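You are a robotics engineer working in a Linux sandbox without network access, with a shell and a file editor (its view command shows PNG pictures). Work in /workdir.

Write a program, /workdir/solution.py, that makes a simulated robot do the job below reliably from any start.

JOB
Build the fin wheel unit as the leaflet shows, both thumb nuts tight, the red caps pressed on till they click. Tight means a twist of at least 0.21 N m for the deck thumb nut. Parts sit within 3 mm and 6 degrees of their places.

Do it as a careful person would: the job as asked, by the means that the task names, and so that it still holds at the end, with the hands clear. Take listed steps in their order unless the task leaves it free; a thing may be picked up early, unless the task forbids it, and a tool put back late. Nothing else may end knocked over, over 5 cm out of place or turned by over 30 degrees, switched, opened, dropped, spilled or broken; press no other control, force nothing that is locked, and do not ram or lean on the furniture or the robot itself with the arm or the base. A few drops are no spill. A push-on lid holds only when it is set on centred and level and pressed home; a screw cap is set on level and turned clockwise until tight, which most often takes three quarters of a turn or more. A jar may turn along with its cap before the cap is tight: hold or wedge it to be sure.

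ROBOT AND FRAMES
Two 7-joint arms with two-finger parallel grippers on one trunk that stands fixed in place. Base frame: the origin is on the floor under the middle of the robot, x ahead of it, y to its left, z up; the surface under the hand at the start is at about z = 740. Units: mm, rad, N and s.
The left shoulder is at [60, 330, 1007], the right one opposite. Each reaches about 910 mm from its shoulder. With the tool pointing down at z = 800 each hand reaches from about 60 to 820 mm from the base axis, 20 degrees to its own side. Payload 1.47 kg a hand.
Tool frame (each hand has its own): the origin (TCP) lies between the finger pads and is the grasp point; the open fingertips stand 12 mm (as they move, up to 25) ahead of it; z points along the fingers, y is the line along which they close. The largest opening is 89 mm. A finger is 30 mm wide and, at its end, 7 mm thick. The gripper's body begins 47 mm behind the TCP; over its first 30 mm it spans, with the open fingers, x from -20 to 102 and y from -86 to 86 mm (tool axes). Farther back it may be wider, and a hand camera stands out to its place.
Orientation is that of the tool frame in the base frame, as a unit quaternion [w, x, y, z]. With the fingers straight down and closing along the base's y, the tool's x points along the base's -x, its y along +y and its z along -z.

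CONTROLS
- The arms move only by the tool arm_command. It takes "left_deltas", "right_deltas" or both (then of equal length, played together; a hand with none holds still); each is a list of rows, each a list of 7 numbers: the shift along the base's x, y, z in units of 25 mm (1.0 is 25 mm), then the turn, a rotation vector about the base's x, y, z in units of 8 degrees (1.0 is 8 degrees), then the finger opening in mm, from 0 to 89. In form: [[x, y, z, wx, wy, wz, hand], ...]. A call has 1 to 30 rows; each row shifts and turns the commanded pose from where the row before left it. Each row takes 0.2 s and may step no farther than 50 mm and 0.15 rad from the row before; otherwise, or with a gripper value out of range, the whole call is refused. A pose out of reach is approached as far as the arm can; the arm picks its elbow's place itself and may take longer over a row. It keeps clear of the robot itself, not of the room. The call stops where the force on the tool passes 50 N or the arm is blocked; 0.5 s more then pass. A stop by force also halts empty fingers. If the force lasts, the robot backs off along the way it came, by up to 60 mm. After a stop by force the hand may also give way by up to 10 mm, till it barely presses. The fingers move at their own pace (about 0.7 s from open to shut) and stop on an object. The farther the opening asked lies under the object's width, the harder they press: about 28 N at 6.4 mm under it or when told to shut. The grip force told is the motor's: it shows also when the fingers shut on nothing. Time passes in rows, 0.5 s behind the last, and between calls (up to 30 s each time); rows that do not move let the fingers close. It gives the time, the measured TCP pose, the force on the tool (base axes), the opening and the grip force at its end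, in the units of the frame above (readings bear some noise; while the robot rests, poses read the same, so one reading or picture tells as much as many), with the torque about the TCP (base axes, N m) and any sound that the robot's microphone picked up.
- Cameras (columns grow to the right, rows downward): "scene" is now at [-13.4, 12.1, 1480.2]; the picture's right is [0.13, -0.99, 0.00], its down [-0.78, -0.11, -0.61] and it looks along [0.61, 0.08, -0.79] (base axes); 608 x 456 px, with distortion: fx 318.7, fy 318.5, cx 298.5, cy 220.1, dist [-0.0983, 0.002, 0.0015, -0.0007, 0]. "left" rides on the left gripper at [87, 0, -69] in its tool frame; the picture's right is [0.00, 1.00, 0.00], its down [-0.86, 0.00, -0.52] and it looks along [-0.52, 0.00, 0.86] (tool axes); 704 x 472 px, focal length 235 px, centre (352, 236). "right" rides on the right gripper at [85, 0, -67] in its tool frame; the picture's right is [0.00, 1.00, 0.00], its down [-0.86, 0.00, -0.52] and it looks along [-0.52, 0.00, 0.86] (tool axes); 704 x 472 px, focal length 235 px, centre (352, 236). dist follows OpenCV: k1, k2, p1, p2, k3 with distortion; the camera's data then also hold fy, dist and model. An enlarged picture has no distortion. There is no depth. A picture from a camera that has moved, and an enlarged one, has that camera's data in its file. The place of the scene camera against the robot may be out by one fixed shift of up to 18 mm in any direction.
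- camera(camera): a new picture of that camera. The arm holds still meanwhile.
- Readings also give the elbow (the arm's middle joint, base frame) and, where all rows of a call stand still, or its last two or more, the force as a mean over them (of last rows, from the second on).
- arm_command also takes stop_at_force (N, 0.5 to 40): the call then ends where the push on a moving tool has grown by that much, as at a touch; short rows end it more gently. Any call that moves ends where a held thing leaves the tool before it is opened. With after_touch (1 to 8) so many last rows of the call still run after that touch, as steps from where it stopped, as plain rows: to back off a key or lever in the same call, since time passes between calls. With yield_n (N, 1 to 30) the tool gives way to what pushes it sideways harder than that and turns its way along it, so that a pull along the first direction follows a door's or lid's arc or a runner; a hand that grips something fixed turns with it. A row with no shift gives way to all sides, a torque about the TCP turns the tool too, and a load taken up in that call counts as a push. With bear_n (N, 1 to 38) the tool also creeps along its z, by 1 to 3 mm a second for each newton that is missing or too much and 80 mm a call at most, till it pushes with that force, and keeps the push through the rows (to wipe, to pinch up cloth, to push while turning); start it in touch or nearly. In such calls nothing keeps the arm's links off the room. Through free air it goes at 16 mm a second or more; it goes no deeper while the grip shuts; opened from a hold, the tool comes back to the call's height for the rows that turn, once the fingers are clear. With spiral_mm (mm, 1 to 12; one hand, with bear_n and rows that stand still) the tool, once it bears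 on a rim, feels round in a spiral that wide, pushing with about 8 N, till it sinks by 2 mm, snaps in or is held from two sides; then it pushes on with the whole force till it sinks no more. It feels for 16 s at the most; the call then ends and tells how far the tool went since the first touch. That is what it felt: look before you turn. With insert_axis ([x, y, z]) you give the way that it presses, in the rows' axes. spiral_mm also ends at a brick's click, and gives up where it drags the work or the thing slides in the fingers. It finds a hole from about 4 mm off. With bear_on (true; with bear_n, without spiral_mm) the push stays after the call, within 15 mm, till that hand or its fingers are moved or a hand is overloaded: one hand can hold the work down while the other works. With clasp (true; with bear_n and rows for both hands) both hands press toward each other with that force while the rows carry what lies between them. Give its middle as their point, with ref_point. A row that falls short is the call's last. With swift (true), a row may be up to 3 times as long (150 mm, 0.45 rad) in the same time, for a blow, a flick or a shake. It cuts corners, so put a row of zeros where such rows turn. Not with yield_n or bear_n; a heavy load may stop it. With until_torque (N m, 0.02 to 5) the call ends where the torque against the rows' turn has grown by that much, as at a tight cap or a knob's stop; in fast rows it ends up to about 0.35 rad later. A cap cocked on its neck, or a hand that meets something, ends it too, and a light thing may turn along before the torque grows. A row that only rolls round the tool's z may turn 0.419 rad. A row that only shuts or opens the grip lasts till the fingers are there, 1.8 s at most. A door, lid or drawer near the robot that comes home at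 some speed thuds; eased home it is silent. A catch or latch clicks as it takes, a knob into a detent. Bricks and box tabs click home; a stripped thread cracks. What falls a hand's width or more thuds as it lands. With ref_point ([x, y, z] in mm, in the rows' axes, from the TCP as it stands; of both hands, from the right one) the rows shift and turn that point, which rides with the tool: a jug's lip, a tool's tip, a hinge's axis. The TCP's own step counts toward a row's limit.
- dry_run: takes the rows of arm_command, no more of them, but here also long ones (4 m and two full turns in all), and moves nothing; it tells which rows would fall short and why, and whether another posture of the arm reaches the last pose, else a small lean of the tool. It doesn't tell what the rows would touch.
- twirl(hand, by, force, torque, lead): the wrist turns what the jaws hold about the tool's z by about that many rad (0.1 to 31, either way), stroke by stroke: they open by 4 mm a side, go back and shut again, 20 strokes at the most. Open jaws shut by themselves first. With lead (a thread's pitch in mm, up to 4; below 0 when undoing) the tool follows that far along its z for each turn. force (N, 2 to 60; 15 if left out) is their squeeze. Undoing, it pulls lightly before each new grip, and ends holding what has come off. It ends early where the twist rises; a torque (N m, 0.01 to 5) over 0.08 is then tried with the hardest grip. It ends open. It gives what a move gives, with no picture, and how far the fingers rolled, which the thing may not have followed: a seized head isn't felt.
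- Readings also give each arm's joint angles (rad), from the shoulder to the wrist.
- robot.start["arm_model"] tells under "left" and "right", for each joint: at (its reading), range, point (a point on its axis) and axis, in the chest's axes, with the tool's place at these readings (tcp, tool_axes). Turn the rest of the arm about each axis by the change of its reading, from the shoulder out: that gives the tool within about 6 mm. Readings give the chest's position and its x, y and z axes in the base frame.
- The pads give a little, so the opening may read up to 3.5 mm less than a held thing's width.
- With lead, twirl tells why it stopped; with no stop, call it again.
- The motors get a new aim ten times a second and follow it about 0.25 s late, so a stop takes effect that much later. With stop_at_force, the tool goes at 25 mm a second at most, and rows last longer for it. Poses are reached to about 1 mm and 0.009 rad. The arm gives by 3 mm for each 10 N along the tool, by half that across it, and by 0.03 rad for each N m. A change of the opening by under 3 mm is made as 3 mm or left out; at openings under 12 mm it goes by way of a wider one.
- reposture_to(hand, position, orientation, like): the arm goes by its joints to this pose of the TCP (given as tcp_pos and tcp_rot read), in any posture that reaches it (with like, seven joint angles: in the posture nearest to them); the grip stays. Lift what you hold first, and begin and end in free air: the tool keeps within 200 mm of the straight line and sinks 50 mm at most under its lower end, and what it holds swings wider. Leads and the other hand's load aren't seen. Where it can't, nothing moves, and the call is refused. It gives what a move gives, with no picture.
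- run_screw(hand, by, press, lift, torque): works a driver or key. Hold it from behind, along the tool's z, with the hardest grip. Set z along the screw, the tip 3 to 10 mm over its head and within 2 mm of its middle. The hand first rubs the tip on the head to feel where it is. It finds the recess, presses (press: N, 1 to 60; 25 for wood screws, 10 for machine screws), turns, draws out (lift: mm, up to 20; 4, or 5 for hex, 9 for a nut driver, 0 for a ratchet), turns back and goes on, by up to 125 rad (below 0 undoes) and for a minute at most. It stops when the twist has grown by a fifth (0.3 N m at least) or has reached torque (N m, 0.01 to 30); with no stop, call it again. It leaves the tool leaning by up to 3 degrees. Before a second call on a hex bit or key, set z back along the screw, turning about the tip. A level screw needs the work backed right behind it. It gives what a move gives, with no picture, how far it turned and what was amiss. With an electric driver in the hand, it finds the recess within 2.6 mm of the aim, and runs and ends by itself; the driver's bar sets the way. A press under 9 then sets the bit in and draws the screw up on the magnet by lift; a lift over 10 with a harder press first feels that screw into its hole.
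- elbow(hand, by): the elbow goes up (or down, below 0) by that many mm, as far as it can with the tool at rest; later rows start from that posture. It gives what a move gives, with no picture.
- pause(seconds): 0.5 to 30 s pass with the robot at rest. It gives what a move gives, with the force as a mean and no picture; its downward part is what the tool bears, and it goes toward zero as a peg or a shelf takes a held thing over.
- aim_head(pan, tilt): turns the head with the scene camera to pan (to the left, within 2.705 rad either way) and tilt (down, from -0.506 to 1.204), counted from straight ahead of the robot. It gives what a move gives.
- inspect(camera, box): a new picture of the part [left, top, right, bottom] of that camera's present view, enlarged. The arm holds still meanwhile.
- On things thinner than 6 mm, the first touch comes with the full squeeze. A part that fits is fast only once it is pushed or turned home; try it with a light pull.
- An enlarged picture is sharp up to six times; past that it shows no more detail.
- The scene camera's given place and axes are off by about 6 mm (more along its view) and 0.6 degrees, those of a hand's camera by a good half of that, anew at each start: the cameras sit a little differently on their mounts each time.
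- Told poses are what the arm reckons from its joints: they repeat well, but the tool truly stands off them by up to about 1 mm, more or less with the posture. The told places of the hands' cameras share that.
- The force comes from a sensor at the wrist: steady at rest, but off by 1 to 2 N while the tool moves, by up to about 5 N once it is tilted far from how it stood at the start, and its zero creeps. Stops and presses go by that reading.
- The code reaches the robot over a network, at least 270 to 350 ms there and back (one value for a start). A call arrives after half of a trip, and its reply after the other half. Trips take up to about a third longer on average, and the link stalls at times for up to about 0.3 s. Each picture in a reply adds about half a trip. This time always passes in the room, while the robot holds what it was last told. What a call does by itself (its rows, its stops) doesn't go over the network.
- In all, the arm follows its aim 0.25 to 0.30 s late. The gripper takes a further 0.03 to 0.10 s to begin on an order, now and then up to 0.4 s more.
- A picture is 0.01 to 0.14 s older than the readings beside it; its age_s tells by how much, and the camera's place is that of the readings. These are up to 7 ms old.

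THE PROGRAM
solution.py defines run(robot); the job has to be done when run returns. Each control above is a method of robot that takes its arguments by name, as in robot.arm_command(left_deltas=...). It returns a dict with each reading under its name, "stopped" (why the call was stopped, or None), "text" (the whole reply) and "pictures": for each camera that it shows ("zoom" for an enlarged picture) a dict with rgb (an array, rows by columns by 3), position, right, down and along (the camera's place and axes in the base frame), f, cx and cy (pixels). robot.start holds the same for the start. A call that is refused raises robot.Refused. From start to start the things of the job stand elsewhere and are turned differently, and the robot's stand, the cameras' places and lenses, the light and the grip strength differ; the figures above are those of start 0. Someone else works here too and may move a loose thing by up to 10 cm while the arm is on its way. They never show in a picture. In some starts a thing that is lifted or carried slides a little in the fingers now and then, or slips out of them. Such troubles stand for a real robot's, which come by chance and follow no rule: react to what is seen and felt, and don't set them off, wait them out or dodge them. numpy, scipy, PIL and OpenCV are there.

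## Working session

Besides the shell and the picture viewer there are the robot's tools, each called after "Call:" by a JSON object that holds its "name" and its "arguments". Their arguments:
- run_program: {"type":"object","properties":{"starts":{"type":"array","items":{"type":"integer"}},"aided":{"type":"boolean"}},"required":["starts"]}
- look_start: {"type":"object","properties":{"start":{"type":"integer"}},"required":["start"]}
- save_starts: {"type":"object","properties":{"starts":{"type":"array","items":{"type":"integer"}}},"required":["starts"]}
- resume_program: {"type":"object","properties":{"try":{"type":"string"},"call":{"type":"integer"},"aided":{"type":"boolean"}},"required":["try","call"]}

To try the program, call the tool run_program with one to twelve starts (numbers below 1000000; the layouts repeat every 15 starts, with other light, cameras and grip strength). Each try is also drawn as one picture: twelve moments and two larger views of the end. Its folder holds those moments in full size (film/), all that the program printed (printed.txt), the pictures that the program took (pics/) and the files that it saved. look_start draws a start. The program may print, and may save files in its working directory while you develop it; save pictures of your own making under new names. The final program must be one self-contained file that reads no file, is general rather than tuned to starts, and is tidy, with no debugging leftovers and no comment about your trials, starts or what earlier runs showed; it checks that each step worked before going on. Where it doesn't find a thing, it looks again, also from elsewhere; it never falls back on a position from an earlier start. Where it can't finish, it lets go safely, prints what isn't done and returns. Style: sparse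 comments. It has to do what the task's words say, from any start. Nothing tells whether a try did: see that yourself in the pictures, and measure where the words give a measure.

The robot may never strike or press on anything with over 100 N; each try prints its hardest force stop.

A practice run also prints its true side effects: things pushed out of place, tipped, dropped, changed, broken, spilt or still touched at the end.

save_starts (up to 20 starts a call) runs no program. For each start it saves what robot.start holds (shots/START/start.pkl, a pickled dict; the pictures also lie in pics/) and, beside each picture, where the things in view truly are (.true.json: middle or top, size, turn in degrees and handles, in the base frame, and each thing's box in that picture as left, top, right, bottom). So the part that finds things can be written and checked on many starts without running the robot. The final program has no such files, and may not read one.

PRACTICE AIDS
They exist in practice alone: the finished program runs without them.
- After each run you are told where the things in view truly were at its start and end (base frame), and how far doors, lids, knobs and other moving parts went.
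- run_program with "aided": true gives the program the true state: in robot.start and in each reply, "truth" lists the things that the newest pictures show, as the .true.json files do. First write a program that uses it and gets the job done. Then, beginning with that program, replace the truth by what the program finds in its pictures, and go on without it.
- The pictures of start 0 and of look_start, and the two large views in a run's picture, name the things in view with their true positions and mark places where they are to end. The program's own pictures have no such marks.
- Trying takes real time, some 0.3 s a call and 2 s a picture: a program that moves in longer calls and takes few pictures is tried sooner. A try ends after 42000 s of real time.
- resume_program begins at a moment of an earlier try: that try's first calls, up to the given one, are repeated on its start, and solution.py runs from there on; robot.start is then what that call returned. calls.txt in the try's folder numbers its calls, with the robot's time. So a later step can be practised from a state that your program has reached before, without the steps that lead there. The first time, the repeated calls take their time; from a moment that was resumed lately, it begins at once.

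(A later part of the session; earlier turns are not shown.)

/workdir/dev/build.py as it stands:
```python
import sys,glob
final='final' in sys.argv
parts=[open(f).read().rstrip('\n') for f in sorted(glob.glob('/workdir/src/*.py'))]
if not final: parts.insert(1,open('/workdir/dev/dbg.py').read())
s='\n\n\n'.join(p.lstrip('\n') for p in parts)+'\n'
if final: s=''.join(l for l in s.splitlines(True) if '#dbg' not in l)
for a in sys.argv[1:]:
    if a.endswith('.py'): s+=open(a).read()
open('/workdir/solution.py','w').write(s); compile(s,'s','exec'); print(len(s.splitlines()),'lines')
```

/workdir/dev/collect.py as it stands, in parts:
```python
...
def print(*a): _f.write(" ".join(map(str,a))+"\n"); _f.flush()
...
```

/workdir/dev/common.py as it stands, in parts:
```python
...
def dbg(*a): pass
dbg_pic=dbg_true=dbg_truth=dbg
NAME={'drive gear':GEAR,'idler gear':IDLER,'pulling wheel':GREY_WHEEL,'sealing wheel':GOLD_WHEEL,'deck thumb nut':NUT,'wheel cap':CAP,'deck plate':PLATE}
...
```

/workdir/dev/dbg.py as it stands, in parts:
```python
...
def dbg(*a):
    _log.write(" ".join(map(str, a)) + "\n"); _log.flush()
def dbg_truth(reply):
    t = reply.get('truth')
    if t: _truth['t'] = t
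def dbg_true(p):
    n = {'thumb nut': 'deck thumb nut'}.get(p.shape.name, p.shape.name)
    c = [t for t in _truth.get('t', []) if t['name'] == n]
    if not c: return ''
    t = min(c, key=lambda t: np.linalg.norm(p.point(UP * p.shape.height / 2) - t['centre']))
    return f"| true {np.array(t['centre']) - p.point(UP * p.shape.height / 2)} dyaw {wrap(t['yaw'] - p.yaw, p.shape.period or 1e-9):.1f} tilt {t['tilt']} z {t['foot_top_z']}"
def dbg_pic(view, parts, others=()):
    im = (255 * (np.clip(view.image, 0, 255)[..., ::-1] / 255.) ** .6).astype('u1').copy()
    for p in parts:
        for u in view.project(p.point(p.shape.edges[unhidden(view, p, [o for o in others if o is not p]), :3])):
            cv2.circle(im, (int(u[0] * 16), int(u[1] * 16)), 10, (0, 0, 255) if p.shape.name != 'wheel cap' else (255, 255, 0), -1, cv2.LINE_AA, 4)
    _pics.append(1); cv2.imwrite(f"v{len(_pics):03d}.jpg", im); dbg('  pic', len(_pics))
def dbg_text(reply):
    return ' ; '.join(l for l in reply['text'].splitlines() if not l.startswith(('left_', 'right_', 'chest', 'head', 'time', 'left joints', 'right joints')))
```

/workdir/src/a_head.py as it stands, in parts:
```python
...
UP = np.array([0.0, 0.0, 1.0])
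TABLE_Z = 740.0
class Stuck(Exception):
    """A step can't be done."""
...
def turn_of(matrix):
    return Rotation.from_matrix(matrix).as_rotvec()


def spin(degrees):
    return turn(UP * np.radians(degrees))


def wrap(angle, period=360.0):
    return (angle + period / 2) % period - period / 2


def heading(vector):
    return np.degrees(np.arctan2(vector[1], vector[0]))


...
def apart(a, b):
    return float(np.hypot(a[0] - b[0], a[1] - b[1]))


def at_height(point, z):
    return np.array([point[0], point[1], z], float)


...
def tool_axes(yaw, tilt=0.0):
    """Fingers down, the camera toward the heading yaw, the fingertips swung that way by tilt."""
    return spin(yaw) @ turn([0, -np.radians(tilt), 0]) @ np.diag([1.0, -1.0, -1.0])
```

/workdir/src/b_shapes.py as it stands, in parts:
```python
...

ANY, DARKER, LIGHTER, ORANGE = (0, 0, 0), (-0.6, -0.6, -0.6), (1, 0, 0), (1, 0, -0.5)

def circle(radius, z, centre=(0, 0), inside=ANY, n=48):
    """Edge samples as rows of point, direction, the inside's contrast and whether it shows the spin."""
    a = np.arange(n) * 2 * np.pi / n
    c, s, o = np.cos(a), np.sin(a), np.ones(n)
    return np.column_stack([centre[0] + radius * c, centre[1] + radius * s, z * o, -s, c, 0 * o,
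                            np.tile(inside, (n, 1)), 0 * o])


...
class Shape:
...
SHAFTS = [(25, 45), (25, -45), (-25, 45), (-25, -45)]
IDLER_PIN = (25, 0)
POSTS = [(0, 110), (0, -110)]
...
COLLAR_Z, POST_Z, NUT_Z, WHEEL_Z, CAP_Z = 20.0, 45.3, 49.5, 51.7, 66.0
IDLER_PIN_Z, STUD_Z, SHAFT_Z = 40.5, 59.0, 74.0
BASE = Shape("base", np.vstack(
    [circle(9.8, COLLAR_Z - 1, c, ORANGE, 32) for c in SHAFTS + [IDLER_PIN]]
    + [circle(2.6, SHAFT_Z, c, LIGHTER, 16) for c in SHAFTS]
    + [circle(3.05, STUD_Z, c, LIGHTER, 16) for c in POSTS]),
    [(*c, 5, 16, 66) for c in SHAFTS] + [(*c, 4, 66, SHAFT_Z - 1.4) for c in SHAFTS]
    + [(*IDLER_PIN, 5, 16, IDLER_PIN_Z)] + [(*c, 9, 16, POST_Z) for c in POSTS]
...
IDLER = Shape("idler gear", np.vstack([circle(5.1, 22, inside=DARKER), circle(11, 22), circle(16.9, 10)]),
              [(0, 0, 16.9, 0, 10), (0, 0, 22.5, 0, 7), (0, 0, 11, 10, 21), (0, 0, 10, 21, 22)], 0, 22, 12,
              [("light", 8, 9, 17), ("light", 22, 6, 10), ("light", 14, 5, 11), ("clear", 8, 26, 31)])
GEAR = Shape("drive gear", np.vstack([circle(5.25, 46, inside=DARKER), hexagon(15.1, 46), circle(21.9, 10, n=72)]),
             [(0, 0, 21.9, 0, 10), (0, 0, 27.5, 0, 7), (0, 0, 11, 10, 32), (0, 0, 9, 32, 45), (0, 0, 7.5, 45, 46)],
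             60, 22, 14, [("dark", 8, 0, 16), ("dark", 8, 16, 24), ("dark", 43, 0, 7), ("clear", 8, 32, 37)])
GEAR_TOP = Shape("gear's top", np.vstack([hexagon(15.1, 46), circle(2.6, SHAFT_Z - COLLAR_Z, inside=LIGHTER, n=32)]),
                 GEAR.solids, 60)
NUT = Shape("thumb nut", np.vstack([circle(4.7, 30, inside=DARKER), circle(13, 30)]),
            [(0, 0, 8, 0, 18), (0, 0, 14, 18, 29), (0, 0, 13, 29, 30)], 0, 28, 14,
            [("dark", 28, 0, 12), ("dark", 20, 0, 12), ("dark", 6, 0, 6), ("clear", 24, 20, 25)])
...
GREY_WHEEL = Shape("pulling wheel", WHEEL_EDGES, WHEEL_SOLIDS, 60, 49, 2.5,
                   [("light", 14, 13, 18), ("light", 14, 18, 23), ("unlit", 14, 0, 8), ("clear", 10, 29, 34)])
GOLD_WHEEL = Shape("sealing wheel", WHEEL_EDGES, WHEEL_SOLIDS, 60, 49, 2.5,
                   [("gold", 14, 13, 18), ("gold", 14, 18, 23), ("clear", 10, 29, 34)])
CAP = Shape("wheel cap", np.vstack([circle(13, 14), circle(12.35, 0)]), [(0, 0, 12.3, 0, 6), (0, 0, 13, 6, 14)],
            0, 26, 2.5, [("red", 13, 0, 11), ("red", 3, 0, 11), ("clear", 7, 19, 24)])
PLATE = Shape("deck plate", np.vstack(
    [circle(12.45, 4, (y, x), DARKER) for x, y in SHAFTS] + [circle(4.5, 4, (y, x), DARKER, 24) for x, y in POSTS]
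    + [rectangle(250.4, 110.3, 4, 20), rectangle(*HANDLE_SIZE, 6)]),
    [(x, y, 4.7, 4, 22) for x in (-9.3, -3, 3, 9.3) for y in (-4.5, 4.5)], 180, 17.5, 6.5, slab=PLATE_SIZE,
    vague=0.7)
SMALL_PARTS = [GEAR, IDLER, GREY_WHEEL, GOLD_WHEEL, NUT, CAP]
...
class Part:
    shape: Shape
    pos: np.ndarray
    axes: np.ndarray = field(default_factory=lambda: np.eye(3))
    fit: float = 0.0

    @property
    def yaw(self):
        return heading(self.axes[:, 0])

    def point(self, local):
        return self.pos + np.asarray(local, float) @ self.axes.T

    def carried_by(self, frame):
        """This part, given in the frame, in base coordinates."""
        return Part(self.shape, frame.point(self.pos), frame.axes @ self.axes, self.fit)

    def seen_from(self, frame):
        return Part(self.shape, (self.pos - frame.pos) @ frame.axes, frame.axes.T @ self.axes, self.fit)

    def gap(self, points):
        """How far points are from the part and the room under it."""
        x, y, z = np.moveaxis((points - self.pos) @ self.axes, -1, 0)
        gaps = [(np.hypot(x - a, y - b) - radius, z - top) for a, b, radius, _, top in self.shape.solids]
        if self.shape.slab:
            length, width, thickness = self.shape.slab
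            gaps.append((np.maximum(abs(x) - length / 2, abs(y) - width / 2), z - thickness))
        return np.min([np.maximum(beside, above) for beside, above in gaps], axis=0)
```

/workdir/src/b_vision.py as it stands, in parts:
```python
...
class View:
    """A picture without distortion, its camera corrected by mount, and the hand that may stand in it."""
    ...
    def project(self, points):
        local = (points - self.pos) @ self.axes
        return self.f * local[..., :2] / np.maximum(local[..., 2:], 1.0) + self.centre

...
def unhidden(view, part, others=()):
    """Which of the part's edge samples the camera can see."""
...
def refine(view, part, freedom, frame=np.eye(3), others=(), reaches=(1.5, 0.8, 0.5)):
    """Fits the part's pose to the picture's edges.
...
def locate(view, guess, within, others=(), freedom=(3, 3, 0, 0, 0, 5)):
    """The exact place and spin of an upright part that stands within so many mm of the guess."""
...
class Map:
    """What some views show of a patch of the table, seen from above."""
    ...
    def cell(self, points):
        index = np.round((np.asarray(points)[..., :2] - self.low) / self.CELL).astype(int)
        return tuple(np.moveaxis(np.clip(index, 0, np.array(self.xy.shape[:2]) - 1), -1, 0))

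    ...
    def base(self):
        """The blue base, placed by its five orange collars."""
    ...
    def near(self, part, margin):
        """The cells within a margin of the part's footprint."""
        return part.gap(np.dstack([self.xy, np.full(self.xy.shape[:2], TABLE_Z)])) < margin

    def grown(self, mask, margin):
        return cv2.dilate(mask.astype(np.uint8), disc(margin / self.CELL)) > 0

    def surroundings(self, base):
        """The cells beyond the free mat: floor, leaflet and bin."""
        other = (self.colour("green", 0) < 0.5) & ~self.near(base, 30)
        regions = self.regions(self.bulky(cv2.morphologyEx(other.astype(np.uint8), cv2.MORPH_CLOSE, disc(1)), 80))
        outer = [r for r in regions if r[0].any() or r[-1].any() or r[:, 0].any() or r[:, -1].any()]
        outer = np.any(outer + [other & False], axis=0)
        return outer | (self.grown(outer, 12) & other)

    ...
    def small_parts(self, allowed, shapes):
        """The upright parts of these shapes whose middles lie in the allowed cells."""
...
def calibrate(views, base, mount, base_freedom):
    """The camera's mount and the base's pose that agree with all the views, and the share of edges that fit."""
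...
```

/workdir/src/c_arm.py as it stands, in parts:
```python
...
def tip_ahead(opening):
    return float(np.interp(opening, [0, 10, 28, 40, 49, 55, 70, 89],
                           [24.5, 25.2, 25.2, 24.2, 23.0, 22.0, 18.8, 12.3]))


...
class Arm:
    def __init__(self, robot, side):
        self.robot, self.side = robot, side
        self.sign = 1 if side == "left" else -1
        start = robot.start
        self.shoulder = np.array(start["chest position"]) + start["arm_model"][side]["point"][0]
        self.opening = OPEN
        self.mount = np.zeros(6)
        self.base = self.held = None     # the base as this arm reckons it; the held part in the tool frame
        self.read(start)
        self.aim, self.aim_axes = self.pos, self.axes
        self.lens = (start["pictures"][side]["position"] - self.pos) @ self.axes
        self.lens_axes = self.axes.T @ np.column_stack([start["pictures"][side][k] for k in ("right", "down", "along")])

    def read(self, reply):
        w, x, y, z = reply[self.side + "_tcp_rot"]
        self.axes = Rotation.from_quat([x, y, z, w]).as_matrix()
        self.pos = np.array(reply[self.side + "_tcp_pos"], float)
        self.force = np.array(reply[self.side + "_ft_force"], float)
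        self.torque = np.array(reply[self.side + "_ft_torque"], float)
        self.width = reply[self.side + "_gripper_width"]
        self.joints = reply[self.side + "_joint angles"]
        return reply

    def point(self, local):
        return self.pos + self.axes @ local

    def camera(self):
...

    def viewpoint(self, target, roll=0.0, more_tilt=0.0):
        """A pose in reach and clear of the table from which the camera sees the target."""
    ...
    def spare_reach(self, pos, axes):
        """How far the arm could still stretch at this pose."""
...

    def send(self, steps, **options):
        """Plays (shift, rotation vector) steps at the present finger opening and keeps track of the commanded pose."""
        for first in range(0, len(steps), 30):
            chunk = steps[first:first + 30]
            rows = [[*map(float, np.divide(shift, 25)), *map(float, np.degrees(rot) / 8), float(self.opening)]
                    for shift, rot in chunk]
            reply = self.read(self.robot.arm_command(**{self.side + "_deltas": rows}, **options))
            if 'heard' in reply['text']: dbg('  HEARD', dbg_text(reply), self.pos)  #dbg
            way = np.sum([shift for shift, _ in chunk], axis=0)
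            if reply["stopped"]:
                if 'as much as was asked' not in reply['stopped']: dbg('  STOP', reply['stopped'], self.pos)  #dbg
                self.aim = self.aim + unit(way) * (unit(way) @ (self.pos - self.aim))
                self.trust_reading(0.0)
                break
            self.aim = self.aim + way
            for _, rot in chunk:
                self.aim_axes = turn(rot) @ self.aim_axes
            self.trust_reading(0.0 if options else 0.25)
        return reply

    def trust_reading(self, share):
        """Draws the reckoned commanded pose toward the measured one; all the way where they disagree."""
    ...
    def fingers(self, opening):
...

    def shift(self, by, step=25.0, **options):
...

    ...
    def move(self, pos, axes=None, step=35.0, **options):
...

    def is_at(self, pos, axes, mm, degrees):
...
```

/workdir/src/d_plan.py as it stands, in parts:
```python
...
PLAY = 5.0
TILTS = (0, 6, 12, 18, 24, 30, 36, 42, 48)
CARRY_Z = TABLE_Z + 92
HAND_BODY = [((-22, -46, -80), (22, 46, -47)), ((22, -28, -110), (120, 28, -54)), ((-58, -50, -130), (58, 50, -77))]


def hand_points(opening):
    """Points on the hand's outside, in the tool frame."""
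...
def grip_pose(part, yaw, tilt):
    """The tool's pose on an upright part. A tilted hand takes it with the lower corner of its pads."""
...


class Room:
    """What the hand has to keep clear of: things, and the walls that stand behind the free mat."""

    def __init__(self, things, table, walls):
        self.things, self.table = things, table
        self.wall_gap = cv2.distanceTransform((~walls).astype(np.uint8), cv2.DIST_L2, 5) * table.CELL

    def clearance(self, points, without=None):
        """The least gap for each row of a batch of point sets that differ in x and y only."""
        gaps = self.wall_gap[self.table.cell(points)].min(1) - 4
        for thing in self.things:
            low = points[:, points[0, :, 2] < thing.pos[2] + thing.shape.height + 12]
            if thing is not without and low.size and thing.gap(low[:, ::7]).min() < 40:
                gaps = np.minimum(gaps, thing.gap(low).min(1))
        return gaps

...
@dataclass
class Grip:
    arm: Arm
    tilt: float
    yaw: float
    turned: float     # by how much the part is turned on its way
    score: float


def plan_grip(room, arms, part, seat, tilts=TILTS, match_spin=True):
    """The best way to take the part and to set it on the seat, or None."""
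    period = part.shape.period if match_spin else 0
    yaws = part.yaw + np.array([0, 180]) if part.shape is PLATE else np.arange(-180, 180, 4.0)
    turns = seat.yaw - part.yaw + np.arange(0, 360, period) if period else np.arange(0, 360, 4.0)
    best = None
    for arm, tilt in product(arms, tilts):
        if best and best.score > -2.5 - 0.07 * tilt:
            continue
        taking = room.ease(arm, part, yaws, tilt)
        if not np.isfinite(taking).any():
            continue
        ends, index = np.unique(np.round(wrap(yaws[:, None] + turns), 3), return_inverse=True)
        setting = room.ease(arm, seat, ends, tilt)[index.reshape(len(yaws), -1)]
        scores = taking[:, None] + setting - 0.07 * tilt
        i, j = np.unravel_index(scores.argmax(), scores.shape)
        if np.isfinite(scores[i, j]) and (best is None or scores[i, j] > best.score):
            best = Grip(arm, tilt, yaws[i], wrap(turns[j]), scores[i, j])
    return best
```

```bash
cd /workdir && python3 - <<'E'
s=open('src/d_plan.py').read()
s=s.replace('''    def __init__(self, things, table, walls):
        self.things, self.table = things, table
''','''    def __init__(self, things, table, outside, base):
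        self.things, self.table, self.base = things, table, base
        walls = outside & (table.xy[..., 0] > base.pos[0] + 90)
''')
s=s.replace('''        gaps = self.wall_gap[self.table.cell(points)].min(1) - 4
''','''        at_leaflet = abs(points[..., 1] - self.base.pos[1]) < 280
        leaning = (at_leaflet * LEAFLET_LEAN * (points[..., 2] - TABLE_Z))[..., None] * (1, 0, 0)
        gaps = self.wall_gap[self.table.cell(points - leaning)].min(1) - 5
''')
s=s.replace("CARRY_Z = TABLE_Z + 92\n","CARRY_Z = TABLE_Z + 92\nLEAFLET_LEAN = 0.27\n")
s=s.replace("def plan_grip(room, arms, part, seat, tilts=TILTS, match_spin=True):","def plan_grip(room, arms, part, seat, tilts, match_spin):")
s=s.replace("scores = taking[:, None] + setting - 0.07 * tilt","scores = taking[:, None] + setting - 0.07 * tilt - 0.6 * arm.parked")
s=s.replace('''class Grip:
    arm: Arm
''','''class Grip:
    arm: Arm
    part: Part
''').replace("Grip(arm, tilt,","Grip(arm, part, tilt,")
open('src/d_plan.py','w').write(s)
s=open('src/b_shapes.py').read()
s=s.replace("    fit: float = 0.0\n","    fit: float = 0.0\n    exact: bool = False           # seen from close by\n")
s=s.replace("ANY, DARKER, LIGHTER, ORANGE = (0, 0, 0), (-0.6, -0.6, -0.6), (1, 0, 0), (1, 0, -0.5)","ANY, DARKER, LIGHTER, ORANGE, REDDER = (0, 0, 0), (-0.6, -0.6, -0.6), (1, 0, 0), (1, 0, -0.5), (1, -1, 0)")
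s=s.replace("circle(13, 14), circle(12.35, 0)]), [(0, 0, 12.3, 0, 6), (0, 0, 13, 6, 14)]","circle(13, 14, inside=REDDER), circle(13, 0, inside=REDDER)]), [(0, 0, 13, 0, 14)]")
open('src/b_shapes.py','w').write(s)
s=open('src/c_arm.py').read()
s=s.replace("        self.read(start)\n","        self.parked = self.clicked = False\n        self.read(start)\n")
s=s.replace("        self.joints = reply[self.side + \"_joint angles\"]\n","        self.joints = reply[self.side + \"_joint angles\"]\n        self.clicked |= any(sound in reply[\"text\"] for sound in (\"snap\", \"click\"))\n")
s=s.replace("if 'heard' in reply['text']:","if 'heard' in reply['text'] and 'snap' not in reply['text']:")
open('src/c_arm.py','w').write(s)
E
cat > src/e_job.py <<'E'
# ---------------------------------------------------------------- the job

INSIDE_X = 650.0
NUT_TORQUE, NUT_PITCH, CAP_FORCE = 0.33, 1.25, 41.0
STEPS = ([(IDLER, IDLER_PIN, COLLAR_Z)] + [(GEAR, c, COLLAR_Z) for c in SHAFTS] + [(PLATE, (0, 0), POST_Z)]
         + [(NUT, c, NUT_Z) for c in POSTS]
         + [(GREY_WHEEL, c, WHEEL_Z) for c in SHAFTS if c[1] > 0]
         + [(GOLD_WHEEL, c, WHEEL_Z) for c in SHAFTS if c[1] < 0] + [(CAP, c, CAP_Z) for c in SHAFTS])
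PIN_TOP = {IDLER: IDLER_PIN_Z, NUT: STUD_Z}
RESTS_HIGH = {NUT: 7.3, CAP: 2.0}     # above its seat, before it is screwed or pressed home


class Retry(Exception):
    """Things are not as they were seen."""


class Job:
    def __init__(self, robot):
        self.robot = robot
        self.arms = [Arm(robot, "left"), Arm(robot, "right")]
        self.head_mount = np.zeros(6)
        self.base = self.table = self.outside = None
        self.built, self.loose = [], []     # in the unit's frame; on the table

    # ---- looking

    def zoom(self, camera, box):
        reply = self.robot.inspect(camera=camera, box=[int(round(b)) for b in box])
        dbg_truth(reply)  #dbg
        return reply["pictures"]["zoom"]

    def look(self, arm, middle, radius):
        """An enlarged picture of a ball round a point, from the hand's camera."""
        pos, axes = arm.camera()
        local = (middle - pos) @ axes
        lens = self.robot.start["pictures"][arm.side]
        size = np.array(lens["rgb"].shape[1::-1])
        depth = max(local[2], 30.0)
        half = size / 2 * np.clip(2.2 * radius * lens["f"] * np.linalg.norm(local) / depth ** 2 / size[1], 0.2, 0.98)
        centre = np.clip(lens["f"] * local[:2] / depth + (lens["cx"], lens["cy"]), half, size - half)
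        return View(self.zoom(arm.side, [*(centre - half), *(centre + half)]), arm.mount, (arm.pos, arm.axes, arm.width))

    def head_views(self, points, half=(112, 84)):
        self.robot.aim_head(pan=0.0, tilt=0.85)
        wide = View(self.robot.camera(camera="scene")["pictures"]["scene"], self.head_mount)
        centres = np.clip(wide.project(np.array(points, float)), half, wide.size - half)
        return [View(self.zoom("scene", [*(c - half), *(c + half)]), self.head_mount) for c in centres]

    def find_base(self):
        views = self.head_views([(650, y, TABLE_Z) for y in (0, 300, -300)])
        self.base = Map(views, (400, -500), (950, 500)).base()
        if not self.base:
            raise Stuck("the base is not in sight")
        for arm in self.arms:
            self.use(arm)
            seen = []
            for roll, more in ((0, 0), (75, 0), (0, 25), (-75, 0)):
                arm.move(*arm.viewpoint(self.base.point(35 * UP), roll, more))
                seen.append(self.look(arm, self.base.point(35 * UP), 95))
            arm.mount, arm.base, good = calibrate(seen, self.base, arm.mount, (50, 50, 0.7, 10))
            dbg('cal', arm.side, arm.mount, arm.base.pos, round(arm.base.yaw, 2), good)  #dbg
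            if good < 3:
                raise Stuck("the base's pins can't be made out")
            self.base = arm.base
        self.head_mount = calibrate(views[:1], self.base, self.head_mount, (0, 0, 0, 0))[0]

    def needed(self):
        return {shape for shape, _, _ in STEPS[len(self.built):]}

    def survey(self):
        self.use(None)
        middle = self.base.pos[:2]
        views = self.head_views([(650, middle[1] + y, TABLE_Z) for y in (0, 380, -380)])
        table = self.table = Map(views, middle - (330, 720), middle + (400, 720))
        if self.outside is None:
            self.outside = table.surroundings(self.base)
        free = ~table.grown(self.outside, 8) & ~table.near(self.base, 4)
        plate = table.plate(~self.outside & ~table.near(self.base, 0)) if PLATE in self.needed() else None
        if plate:
            free &= ~table.near(plate, 10)
        found = table.small_parts(free, [s for s in SMALL_PARTS if s in self.needed()]) + [plate] * bool(plate)
        hidden = [p for p in self.loose if self.behind_unit(p.pos) and all(f.gap(p.pos) > 8 for f in found)]
        self.loose = found + [Part(p.shape, p.pos, p.axes, 0.7) for p in hidden]
        dbg('survey', ' '.join('%s:%d,%d' % (p.shape.name[:3], *p.pos[:2]) for p in self.loose))  #dbg

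    def behind_unit(self, pos):
        x, y, _ = pos - self.base.pos
        return 0 < x < 170 and abs(y) < 180

    def fixtures(self, base):
        return [base] + [part.carried_by(base) for part in self.built]

    def room(self):
        return Room(self.fixtures(self.base) + self.loose, self.table, self.outside, self.base)

    def sight_unit(self, arm, view, near):
        """The base as this picture shows it; the near part may hide some of its pins."""
        if near.shape is PLATE:
            return arm.base
        edges = BASE.edges[BASE.edges[:, 2] > POST_Z * (PLATE not in self.needed())]
        guess = Part(Shape("unit", edges, BASE.solids), arm.base.pos, arm.base.axes)
        others = self.fixtures(arm.base)[1:] + [near]
        found = refine(view, guess, (0.7, 0.7, 0.2, 0, 0, 0.1), others=others, reaches=(1.5, 1, 0.6))
        dbg('  unit', found.pos - guess.pos, round(found.yaw - guess.yaw, 2), round(found.fit, 2), unhidden(view, guess, others).sum())  #dbg
        return Part(BASE, found.pos, found.axes) if found.fit > 0.5 else arm.base

    def sight_part(self, arm, part, within):
        """Places a loose part exactly, and from afar its neighbours too."""
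        view = self.look(arm, part.point(UP * part.shape.height / 2), 60 + part.shape.radius)
        others = self.fixtures(arm.base)
        found = locate(view, part, within, others)
        dbg('  sight', found.shape.name, found.pos, round(found.yaw, 1), round(found.fit, 2), dbg_true(found))  #dbg
        dbg_keep('sight', view, found)  #dbg
        if found.fit < 0.4:
            dbg_pic(view, [found], others)  #dbg
            self.loose.remove(part)
            raise Retry(f"the {part.shape.name} is not where it was seen")
        part.pos, part.axes, part.fit, part.exact = found.pos, found.axes, 1.0, True
        for other in self.loose:
            if not other.exact and other.gap(part.pos) < 70:
                better = locate(view, other, within, others)
                if better.fit > 0.6:
                    other.pos, other.axes = better.pos, better.axes

    def sight_held(self, arm, view):
        guess = arm.held.carried_by(arm)
        frame = spin(heading(arm.axes[:, 1]) + 90)
        found = refine(view, guess, (1, 1, 0.7, 0, 0.3, 3 * (guess.shape.period > 0)), frame, reaches=(2, 1, 0.5))
        free = refine(view, found, (5, 1, 5, 1, 8, 3 * (guess.shape.period > 0)), frame, reaches=(2, 1, 0.5))
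        for p in (found, free): dbg('  held', (p.pos - guess.pos) @ frame, np.degrees(turn_of(p.axes @ guess.axes.T)) @ frame, round(p.fit, 2), arm.width, dbg_true(p))  #dbg
        dbg_keep('held', view, found); dbg_pic(view, [found])  #dbg
        arm.held = found.seen_from(arm)
        return found

    def sight_hexagon(self, place):
        """The spin, in the unit, of the drive gear that takes a wheel."""
        arm = min(self.arms, key=lambda a: (a.parked, apart(a.shoulder, self.base.pos)))
        self.use(arm)
        gear = Part(GEAR_TOP, arm.base.point(at_height(place.pos, COLLAR_Z)))
        self.travel(arm, *arm.viewpoint(gear.point(40 * UP), 0, 10))
        view = self.look(arm, gear.point(46 * UP), 20)
        found = locate(view, gear, 1.5, freedom=(0.5, 0.5, 0.3, 0, 0, 5))
        dbg('  gear', found.pos - gear.pos, round(found.yaw, 1), round(found.fit, 2), dbg_true(Part(GEAR, found.pos, found.axes)))  #dbg
        return found.seen_from(arm.base).axes

    # ---- moving

    def use(self, chosen):
        """Parks the arms but the chosen one."""
        for arm in self.arms:
            if arm is not chosen and not arm.parked:
                self.travel(arm, np.array([400.0, arm.sign * 610, 960]), tool_axes(arm.sign * 40))
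            arm.parked = arm is not chosen

    def travel(self, arm, pos, axes):
        """Goes to a pose at carrying height, turning only well in front of the leaflet."""
        if apart(arm.pos, pos) > 40 or not arm.is_at(arm.pos, axes, 1, 40):
            for p, a in ((arm.aim, arm.aim_axes), (pos, axes)):
                if p[0] > INSIDE_X + 10:
                    arm.move([INSIDE_X, p[1], p[2]], a)
        arm.move(pos, axes)

    def rise(self, arm):
        lowest = (arm.aim + hand_points(arm.width) @ arm.axes.T)[:, 2].min()
        if arm.held:
            lowest = min(lowest, arm.held.carried_by(arm).pos[2])
        if lowest < CARRY_Z - 2:
            arm.shift(UP * (CARRY_Z - lowest), step=15)

    def hover(self, grip):
        self.use(grip.arm)
        grip.arm.opening = grip.part.shape.grip + 2 * PLAY
        pos, axes = grip_pose(grip.part, grip.yaw, grip.tilt)
        self.travel(grip.arm, pos + UP * (CARRY_Z - grip.part.pos[2]), axes)

    def take(self, grip):
        arm, part = grip.arm, grip.part
        self.hover(grip)
        pos, axes = grip_pose(part, grip.yaw, grip.tilt)
        above = UP * (part.shape.height - part.shape.tips + 8)
        if arm.move(pos + above, axes, step=8, stop_at_force=8)["stopped"]:
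            raise Retry("the hand met something")
        self.sight_part(arm, part, 3)
        pos, axes = grip_pose(part, grip.yaw, grip.tilt)
        arm.move(pos + above, axes, step=5)
        if arm.move(pos, axes, step=3, stop_at_force=6)["stopped"]:
            raise Retry("the fingers met something")
        arm.fingers(0)
        dbg('  shut', arm.width, arm.pos - pos, arm.force)  #dbg
        if not -4.5 < arm.width - part.shape.grip < 2:
            arm.fingers(part.shape.grip + 2 * PLAY)
            raise Retry("the grip missed")
        arm.held = part.seen_from(arm)
        arm.held.pos[1] -= arm.held.point(UP * part.shape.height / 2)[1]
        self.loose.remove(part)
        self.rise(arm)

    def pose_for(self, arm, part):
        """The tool's pose that has the held part in this pose."""
        axes = part.axes @ arm.held.axes.T
        return part.pos - axes @ arm.held.pos, axes

    def bring(self, arm, seat):
        """Carries the held part over its seat and looks at it there."""
        pos, axes = self.pose_for(arm, seat)
        self.travel(arm, pos + UP * (CARRY_Z - seat.pos[2]), axes)
        if arm.width < 10: self.survey(); raise Stuck('dropped')  #dbg
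        view = self.look(arm, at_height(seat.pos, CARRY_Z - 25), 85)
        self.sight_held(arm, view)
        return view

    def short_of(self, arm, seat):
        return arm.held.carried_by(arm).pos[2] - seat.pos[2]

    def insert(self, arm, seat):
        """Lowers the held part over its pin till it rests. Where it catches, it is wiggled under a light push."""
        rest = RESTS_HIGH.get(seat.shape, 0)
        pos, axes = self.pose_for(arm, seat)
        arm.move(pos + UP * (TABLE_Z + PIN_TOP.get(seat.shape, SHAFT_Z) + 4 - seat.pos[2]), axes, step=5)
        zero, caught = arm.force, 0
        for _ in range(25):
            before, load = self.short_of(arm, seat), arm.force - zero
            if not caught:
                arm.shift(-UP * (before - rest + 4), step=2, stop_at_force=6)
            else:
                side = 0.15 * at_height(load, 0) - UP * np.clip((13 - load[2]) / 2, -2, 3)
                swing = np.radians(min(caught, 5)) * UP
                stir = [min(0.15 * (caught - 1), 0.8) * spin(45 * k)[0] for k in range(8)]
                arm.send([(side / 8 + d, k * swing) for d, k in zip(stir, (1, 1, -1, -1, -1, -1, 1, 1))],
                         ref_point=list(arm.held.carried_by(arm).pos - arm.pos))
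            dbg('  push', caught, round(self.short_of(arm, seat), 1), (arm.pos - pos)[:2], arm.force - zero)  #dbg
            if self.short_of(arm, seat) < rest + 1.2:
                return True
            caught = 0 if caught and (arm.force - zero)[2] < 2 and before - self.short_of(arm, seat) > 1.5 else caught + 1
            if caught > 9:
                break
        dbg('  NOT IN')  #dbg
        return False

    def let_go(self, arm):
        """Takes the weight off the hand and opens it."""
        arm.move(arm.pos, step=3) if np.linalg.norm(arm.aim - arm.pos) > 2 else None
        arm.opening, arm.held = arm.held.shape.grip + 2 * PLAY, None
        arm.fingers(arm.opening)

    def tighten(self, arm):
        arm.move(arm.pos - UP, step=3)
        arm.held = None
        for _ in range(7):
            reply = arm.read(self.robot.twirl(hand=arm.side, by=31, force=15, torque=NUT_TORQUE, lead=NUT_PITCH))
            dbg('  twirl', arm.pos, dbg_text(reply))  #dbg
            if reply["stopped"]:
                break
        arm.opening = arm.width
        arm.trust_reading(1.0)

    def press(self, arm, seat):
        """Presses a cap with the shut fingertips till it clicks."""
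        yaw = heading(arm.aim_axes[:, 1]) + 90
        tilt = next((t for t in TILTS if arm.spare_reach(seat.pos + 70 * UP, tool_axes(yaw, t)) > 8), TILTS[-1])
        axes, tips = tool_axes(yaw, tilt), (-13 * bool(tilt), 0, tip_ahead(0))
        arm.opening = 0.0
        arm.move(seat.pos + UP * (CAP.height + 12) - axes @ tips, axes, step=10)
        zero = arm.force
        arm.shift(-16 * UP, step=2, stop_at_force=5)
        for _ in range(20):
            load = arm.force - zero
            if load[2] > (15 if arm.clicked else CAP_FORCE):
                break
            arm.shift(0.15 * at_height(load, 0) - UP * np.clip((CAP_FORCE + 3 - load[2]) / 4, 1.5, 5), step=1.5)
        dbg('  press', _, arm.point(tips)[2] - seat.pos[2] - CAP.height, arm.force - zero, arm.clicked)  #dbg
        arm.move(arm.pos + 12 * UP, step=5)
        arm.opening = 50.0

    def set_down(self, arm, spot):
        self.bring(arm, spot)
        pos, axes = self.pose_for(arm, spot)
        arm.move(pos + 10 * UP, axes, step=8, stop_at_force=6)
        arm.move(pos - 4 * UP, axes, step=1, stop_at_force=4)
        dbg('  staged', self.short_of(arm, spot), arm.force)  #dbg
        self.let_go(arm)
        self.rise(arm)
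        self.loose.append(spot)

    # ---- deciding

    def plan_stopover(self, room, part, seat, tilts):
        """A free spot on the table from which the part can be fitted, and the grip that takes it there."""
        spots = [Part(part.shape, np.array([x, y, TABLE_Z], float), part.axes)
                 for x in range(460, 581, 20) for y in range(-400, 401, 20)]
        gaps = np.min([t.gap(np.array([s.pos for s in spots])) for t in room.things if t is not part], axis=0)
        gaps -= part.shape.radius
        for k in np.argsort([0.1 * abs(s.pos[1]) - min(g, 50) for s, g in zip(spots, gaps)])[:25]:
            grip = gaps[k] > 8 and plan_grip(room, self.arms, part, spots[k], TILTS, False)
            if grip and plan_grip(room, self.arms, spots[k], seat, tilts, False):
                return grip, spots[k]
        return None, None

    def choose(self, place):
        """The best grip on a part for this place, and the spot where it has to stop over, if any."""
        parts = [p for p in self.loose if p.shape is place.shape]
        if not parts:
            raise Retry(f"no {place.shape.name} is in sight")
        seat, room = place.carried_by(self.base), self.room()
        tilts = (0,) if place.shape is NUT else TILTS
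        grips = [plan_grip(room, self.arms, p, seat, tilts, place.exact and (p.exact or p.shape is PLATE)) for p in parts]
        if any(grips):
            return max(filter(None, grips), key=lambda g: g.score + 10 * g.part.fit + 2 * g.part.exact), None
        for part in parts:
            grip, spot = self.plan_stopover(room, part, seat, tilts)
            if grip:
                return grip, spot
        raise Retry(f"no hand gets at the {place.shape.name}")

    def fit(self, place):
        """Fetches a part and fits it. Tells whether it is in its place."""
        shape = place.shape
        if shape in (GREY_WHEEL, GOLD_WHEEL) and not place.exact:
            place.axes, place.exact = self.sight_hexagon(place), True
        grip, spot = self.choose(place)
        while not grip.part.exact:
            self.hover(grip)
            self.sight_part(grip.arm, grip.part, 11)
            grip, spot = self.choose(place)
        arm = grip.arm
        dbg('STEP', len(self.built), shape.name, arm.side, grip.tilt, round(grip.yaw), round(grip.turned), round(grip.score, 1), spot and spot.pos)  #dbg
        self.take(grip)
        axes = spin(grip.part.yaw + grip.turned)
        if spot:
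            self.set_down(arm, Part(shape, spot.pos, axes, 1.0))
            return False
        seat = place.carried_by(arm.base)
        if place.exact:
            axes = spin(heading(axes[:, 0]) + wrap(seat.yaw - heading(axes[:, 0]), shape.period))
        seat.axes = axes
        view = self.bring(arm, seat)
        seat.pos = self.sight_unit(arm, view, arm.held.carried_by(arm)).point(place.pos)
        arm.clicked = False
        if not self.insert(arm, seat):
            raise Stuck("not in")
        if shape is NUT:
            self.tighten(arm)
        else:
            self.let_go(arm)
        self.rise(arm)
        if shape is CAP:
            self.press(arm, seat)
            self.rise(arm)
        view = self.look(arm, seat.point(UP * 10), 70)
        seat.pos = self.sight_unit(arm, view, seat).point(place.pos)
        found = refine(view, seat, (0.3, 0.3, 5, 0, 0, 3 * (shape.period > 0)), others=self.fixtures(arm.base)[1:], reaches=(3, 2, 1, 0.5))
        dbg('  placed', found.pos - seat.pos, round(found.fit, 2), dbg_true(found)); dbg_keep('placed', view, found)  #dbg
        return True

    def build(self):
        for arm in self.arms:
            arm.move([470, arm.sign * 380, 1000], tool_axes(arm.sign * 100))
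        self.use(None)
        self.find_base()
        self.survey()
        for shape, centre, height in STEPS:
            place = Part(shape, at_height(centre, height), spin(90), exact=shape is PLATE)
            for _ in range(5):
                try:
                    if self.fit(place):
                        break
                except Retry as trouble:
                    dbg('RETRY', trouble)  #dbg
                    for arm in self.arms:
                        arm.held = None
                        self.rise(arm)
                    self.survey()
            else:
                raise Stuck("tries")
            self.built.append(place)
        self.use(None)


def run(robot):
    job = Job(robot)
    try:
        job.build()
    except Stuck as reason:
        print("Not done:", reason)
E
cat >> dev/dbg.py <<'E'
def dbg_keep(tag, view, part):
    import pickle
    with open('views.pkl', 'ab') as f:
        pickle.dump(dict(tag=tag, name=part.shape.name, pos=part.pos, axes=part.axes, fit=part.fit, rgb=np.clip(view.image + .5, 0, 255).astype('u1'),
                         cam=(view.pos, view.axes, view.f, view.centre), hand=view.hand, truth=_truth.get('t')), f)
E
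sed -i 's/^dbg_pic=dbg_true=dbg_truth=dbg/dbg_pic=dbg_true=dbg_truth=dbg_keep=dbg_text=dbg/' dev/common.py
cat >> dev/common.py <<'E'
BYNAME={s.name:s for s in SMALL_PARTS+[PLATE]}
def kept(pattern):
    for f in sorted(glob.glob(f'/workdir/runs/{pattern}/views.pkl')):
        with open(f,'rb') as h:
            while True:
                try: d=pickle.load(h)
                except EOFError: break
                v=View.__new__(View); v.pos,v.axes,v.f,v.centre=d['cam']; v.image=d['rgb'].astype('f4'); v.size=np.array(v.image.shape[1::-1]); v.hand=d['hand']
                d['view']=v; d['run']=f.split('/')[-2]; d['part']=Part(BYNAME[d['name']],d['pos'],d['axes'],d['fit']); yield d
E
cat > dev/sum.sh <<'E'
for f in runs/$1*/dbg.txt; do echo "== $f steps $(grep -c STEP $f) maxcaught $(grep push $f | awk '{print $2}' | sort -n | tail -1) stopovers $(grep -c staged $f)"; grep -E "RETRY|STOP|NOT IN|OFF|HEARD|TROUBLE" $f | cut -c1-170 | head -${2:-6}; done
E
python3 dev/build.py
```

```text
1195 lines
```

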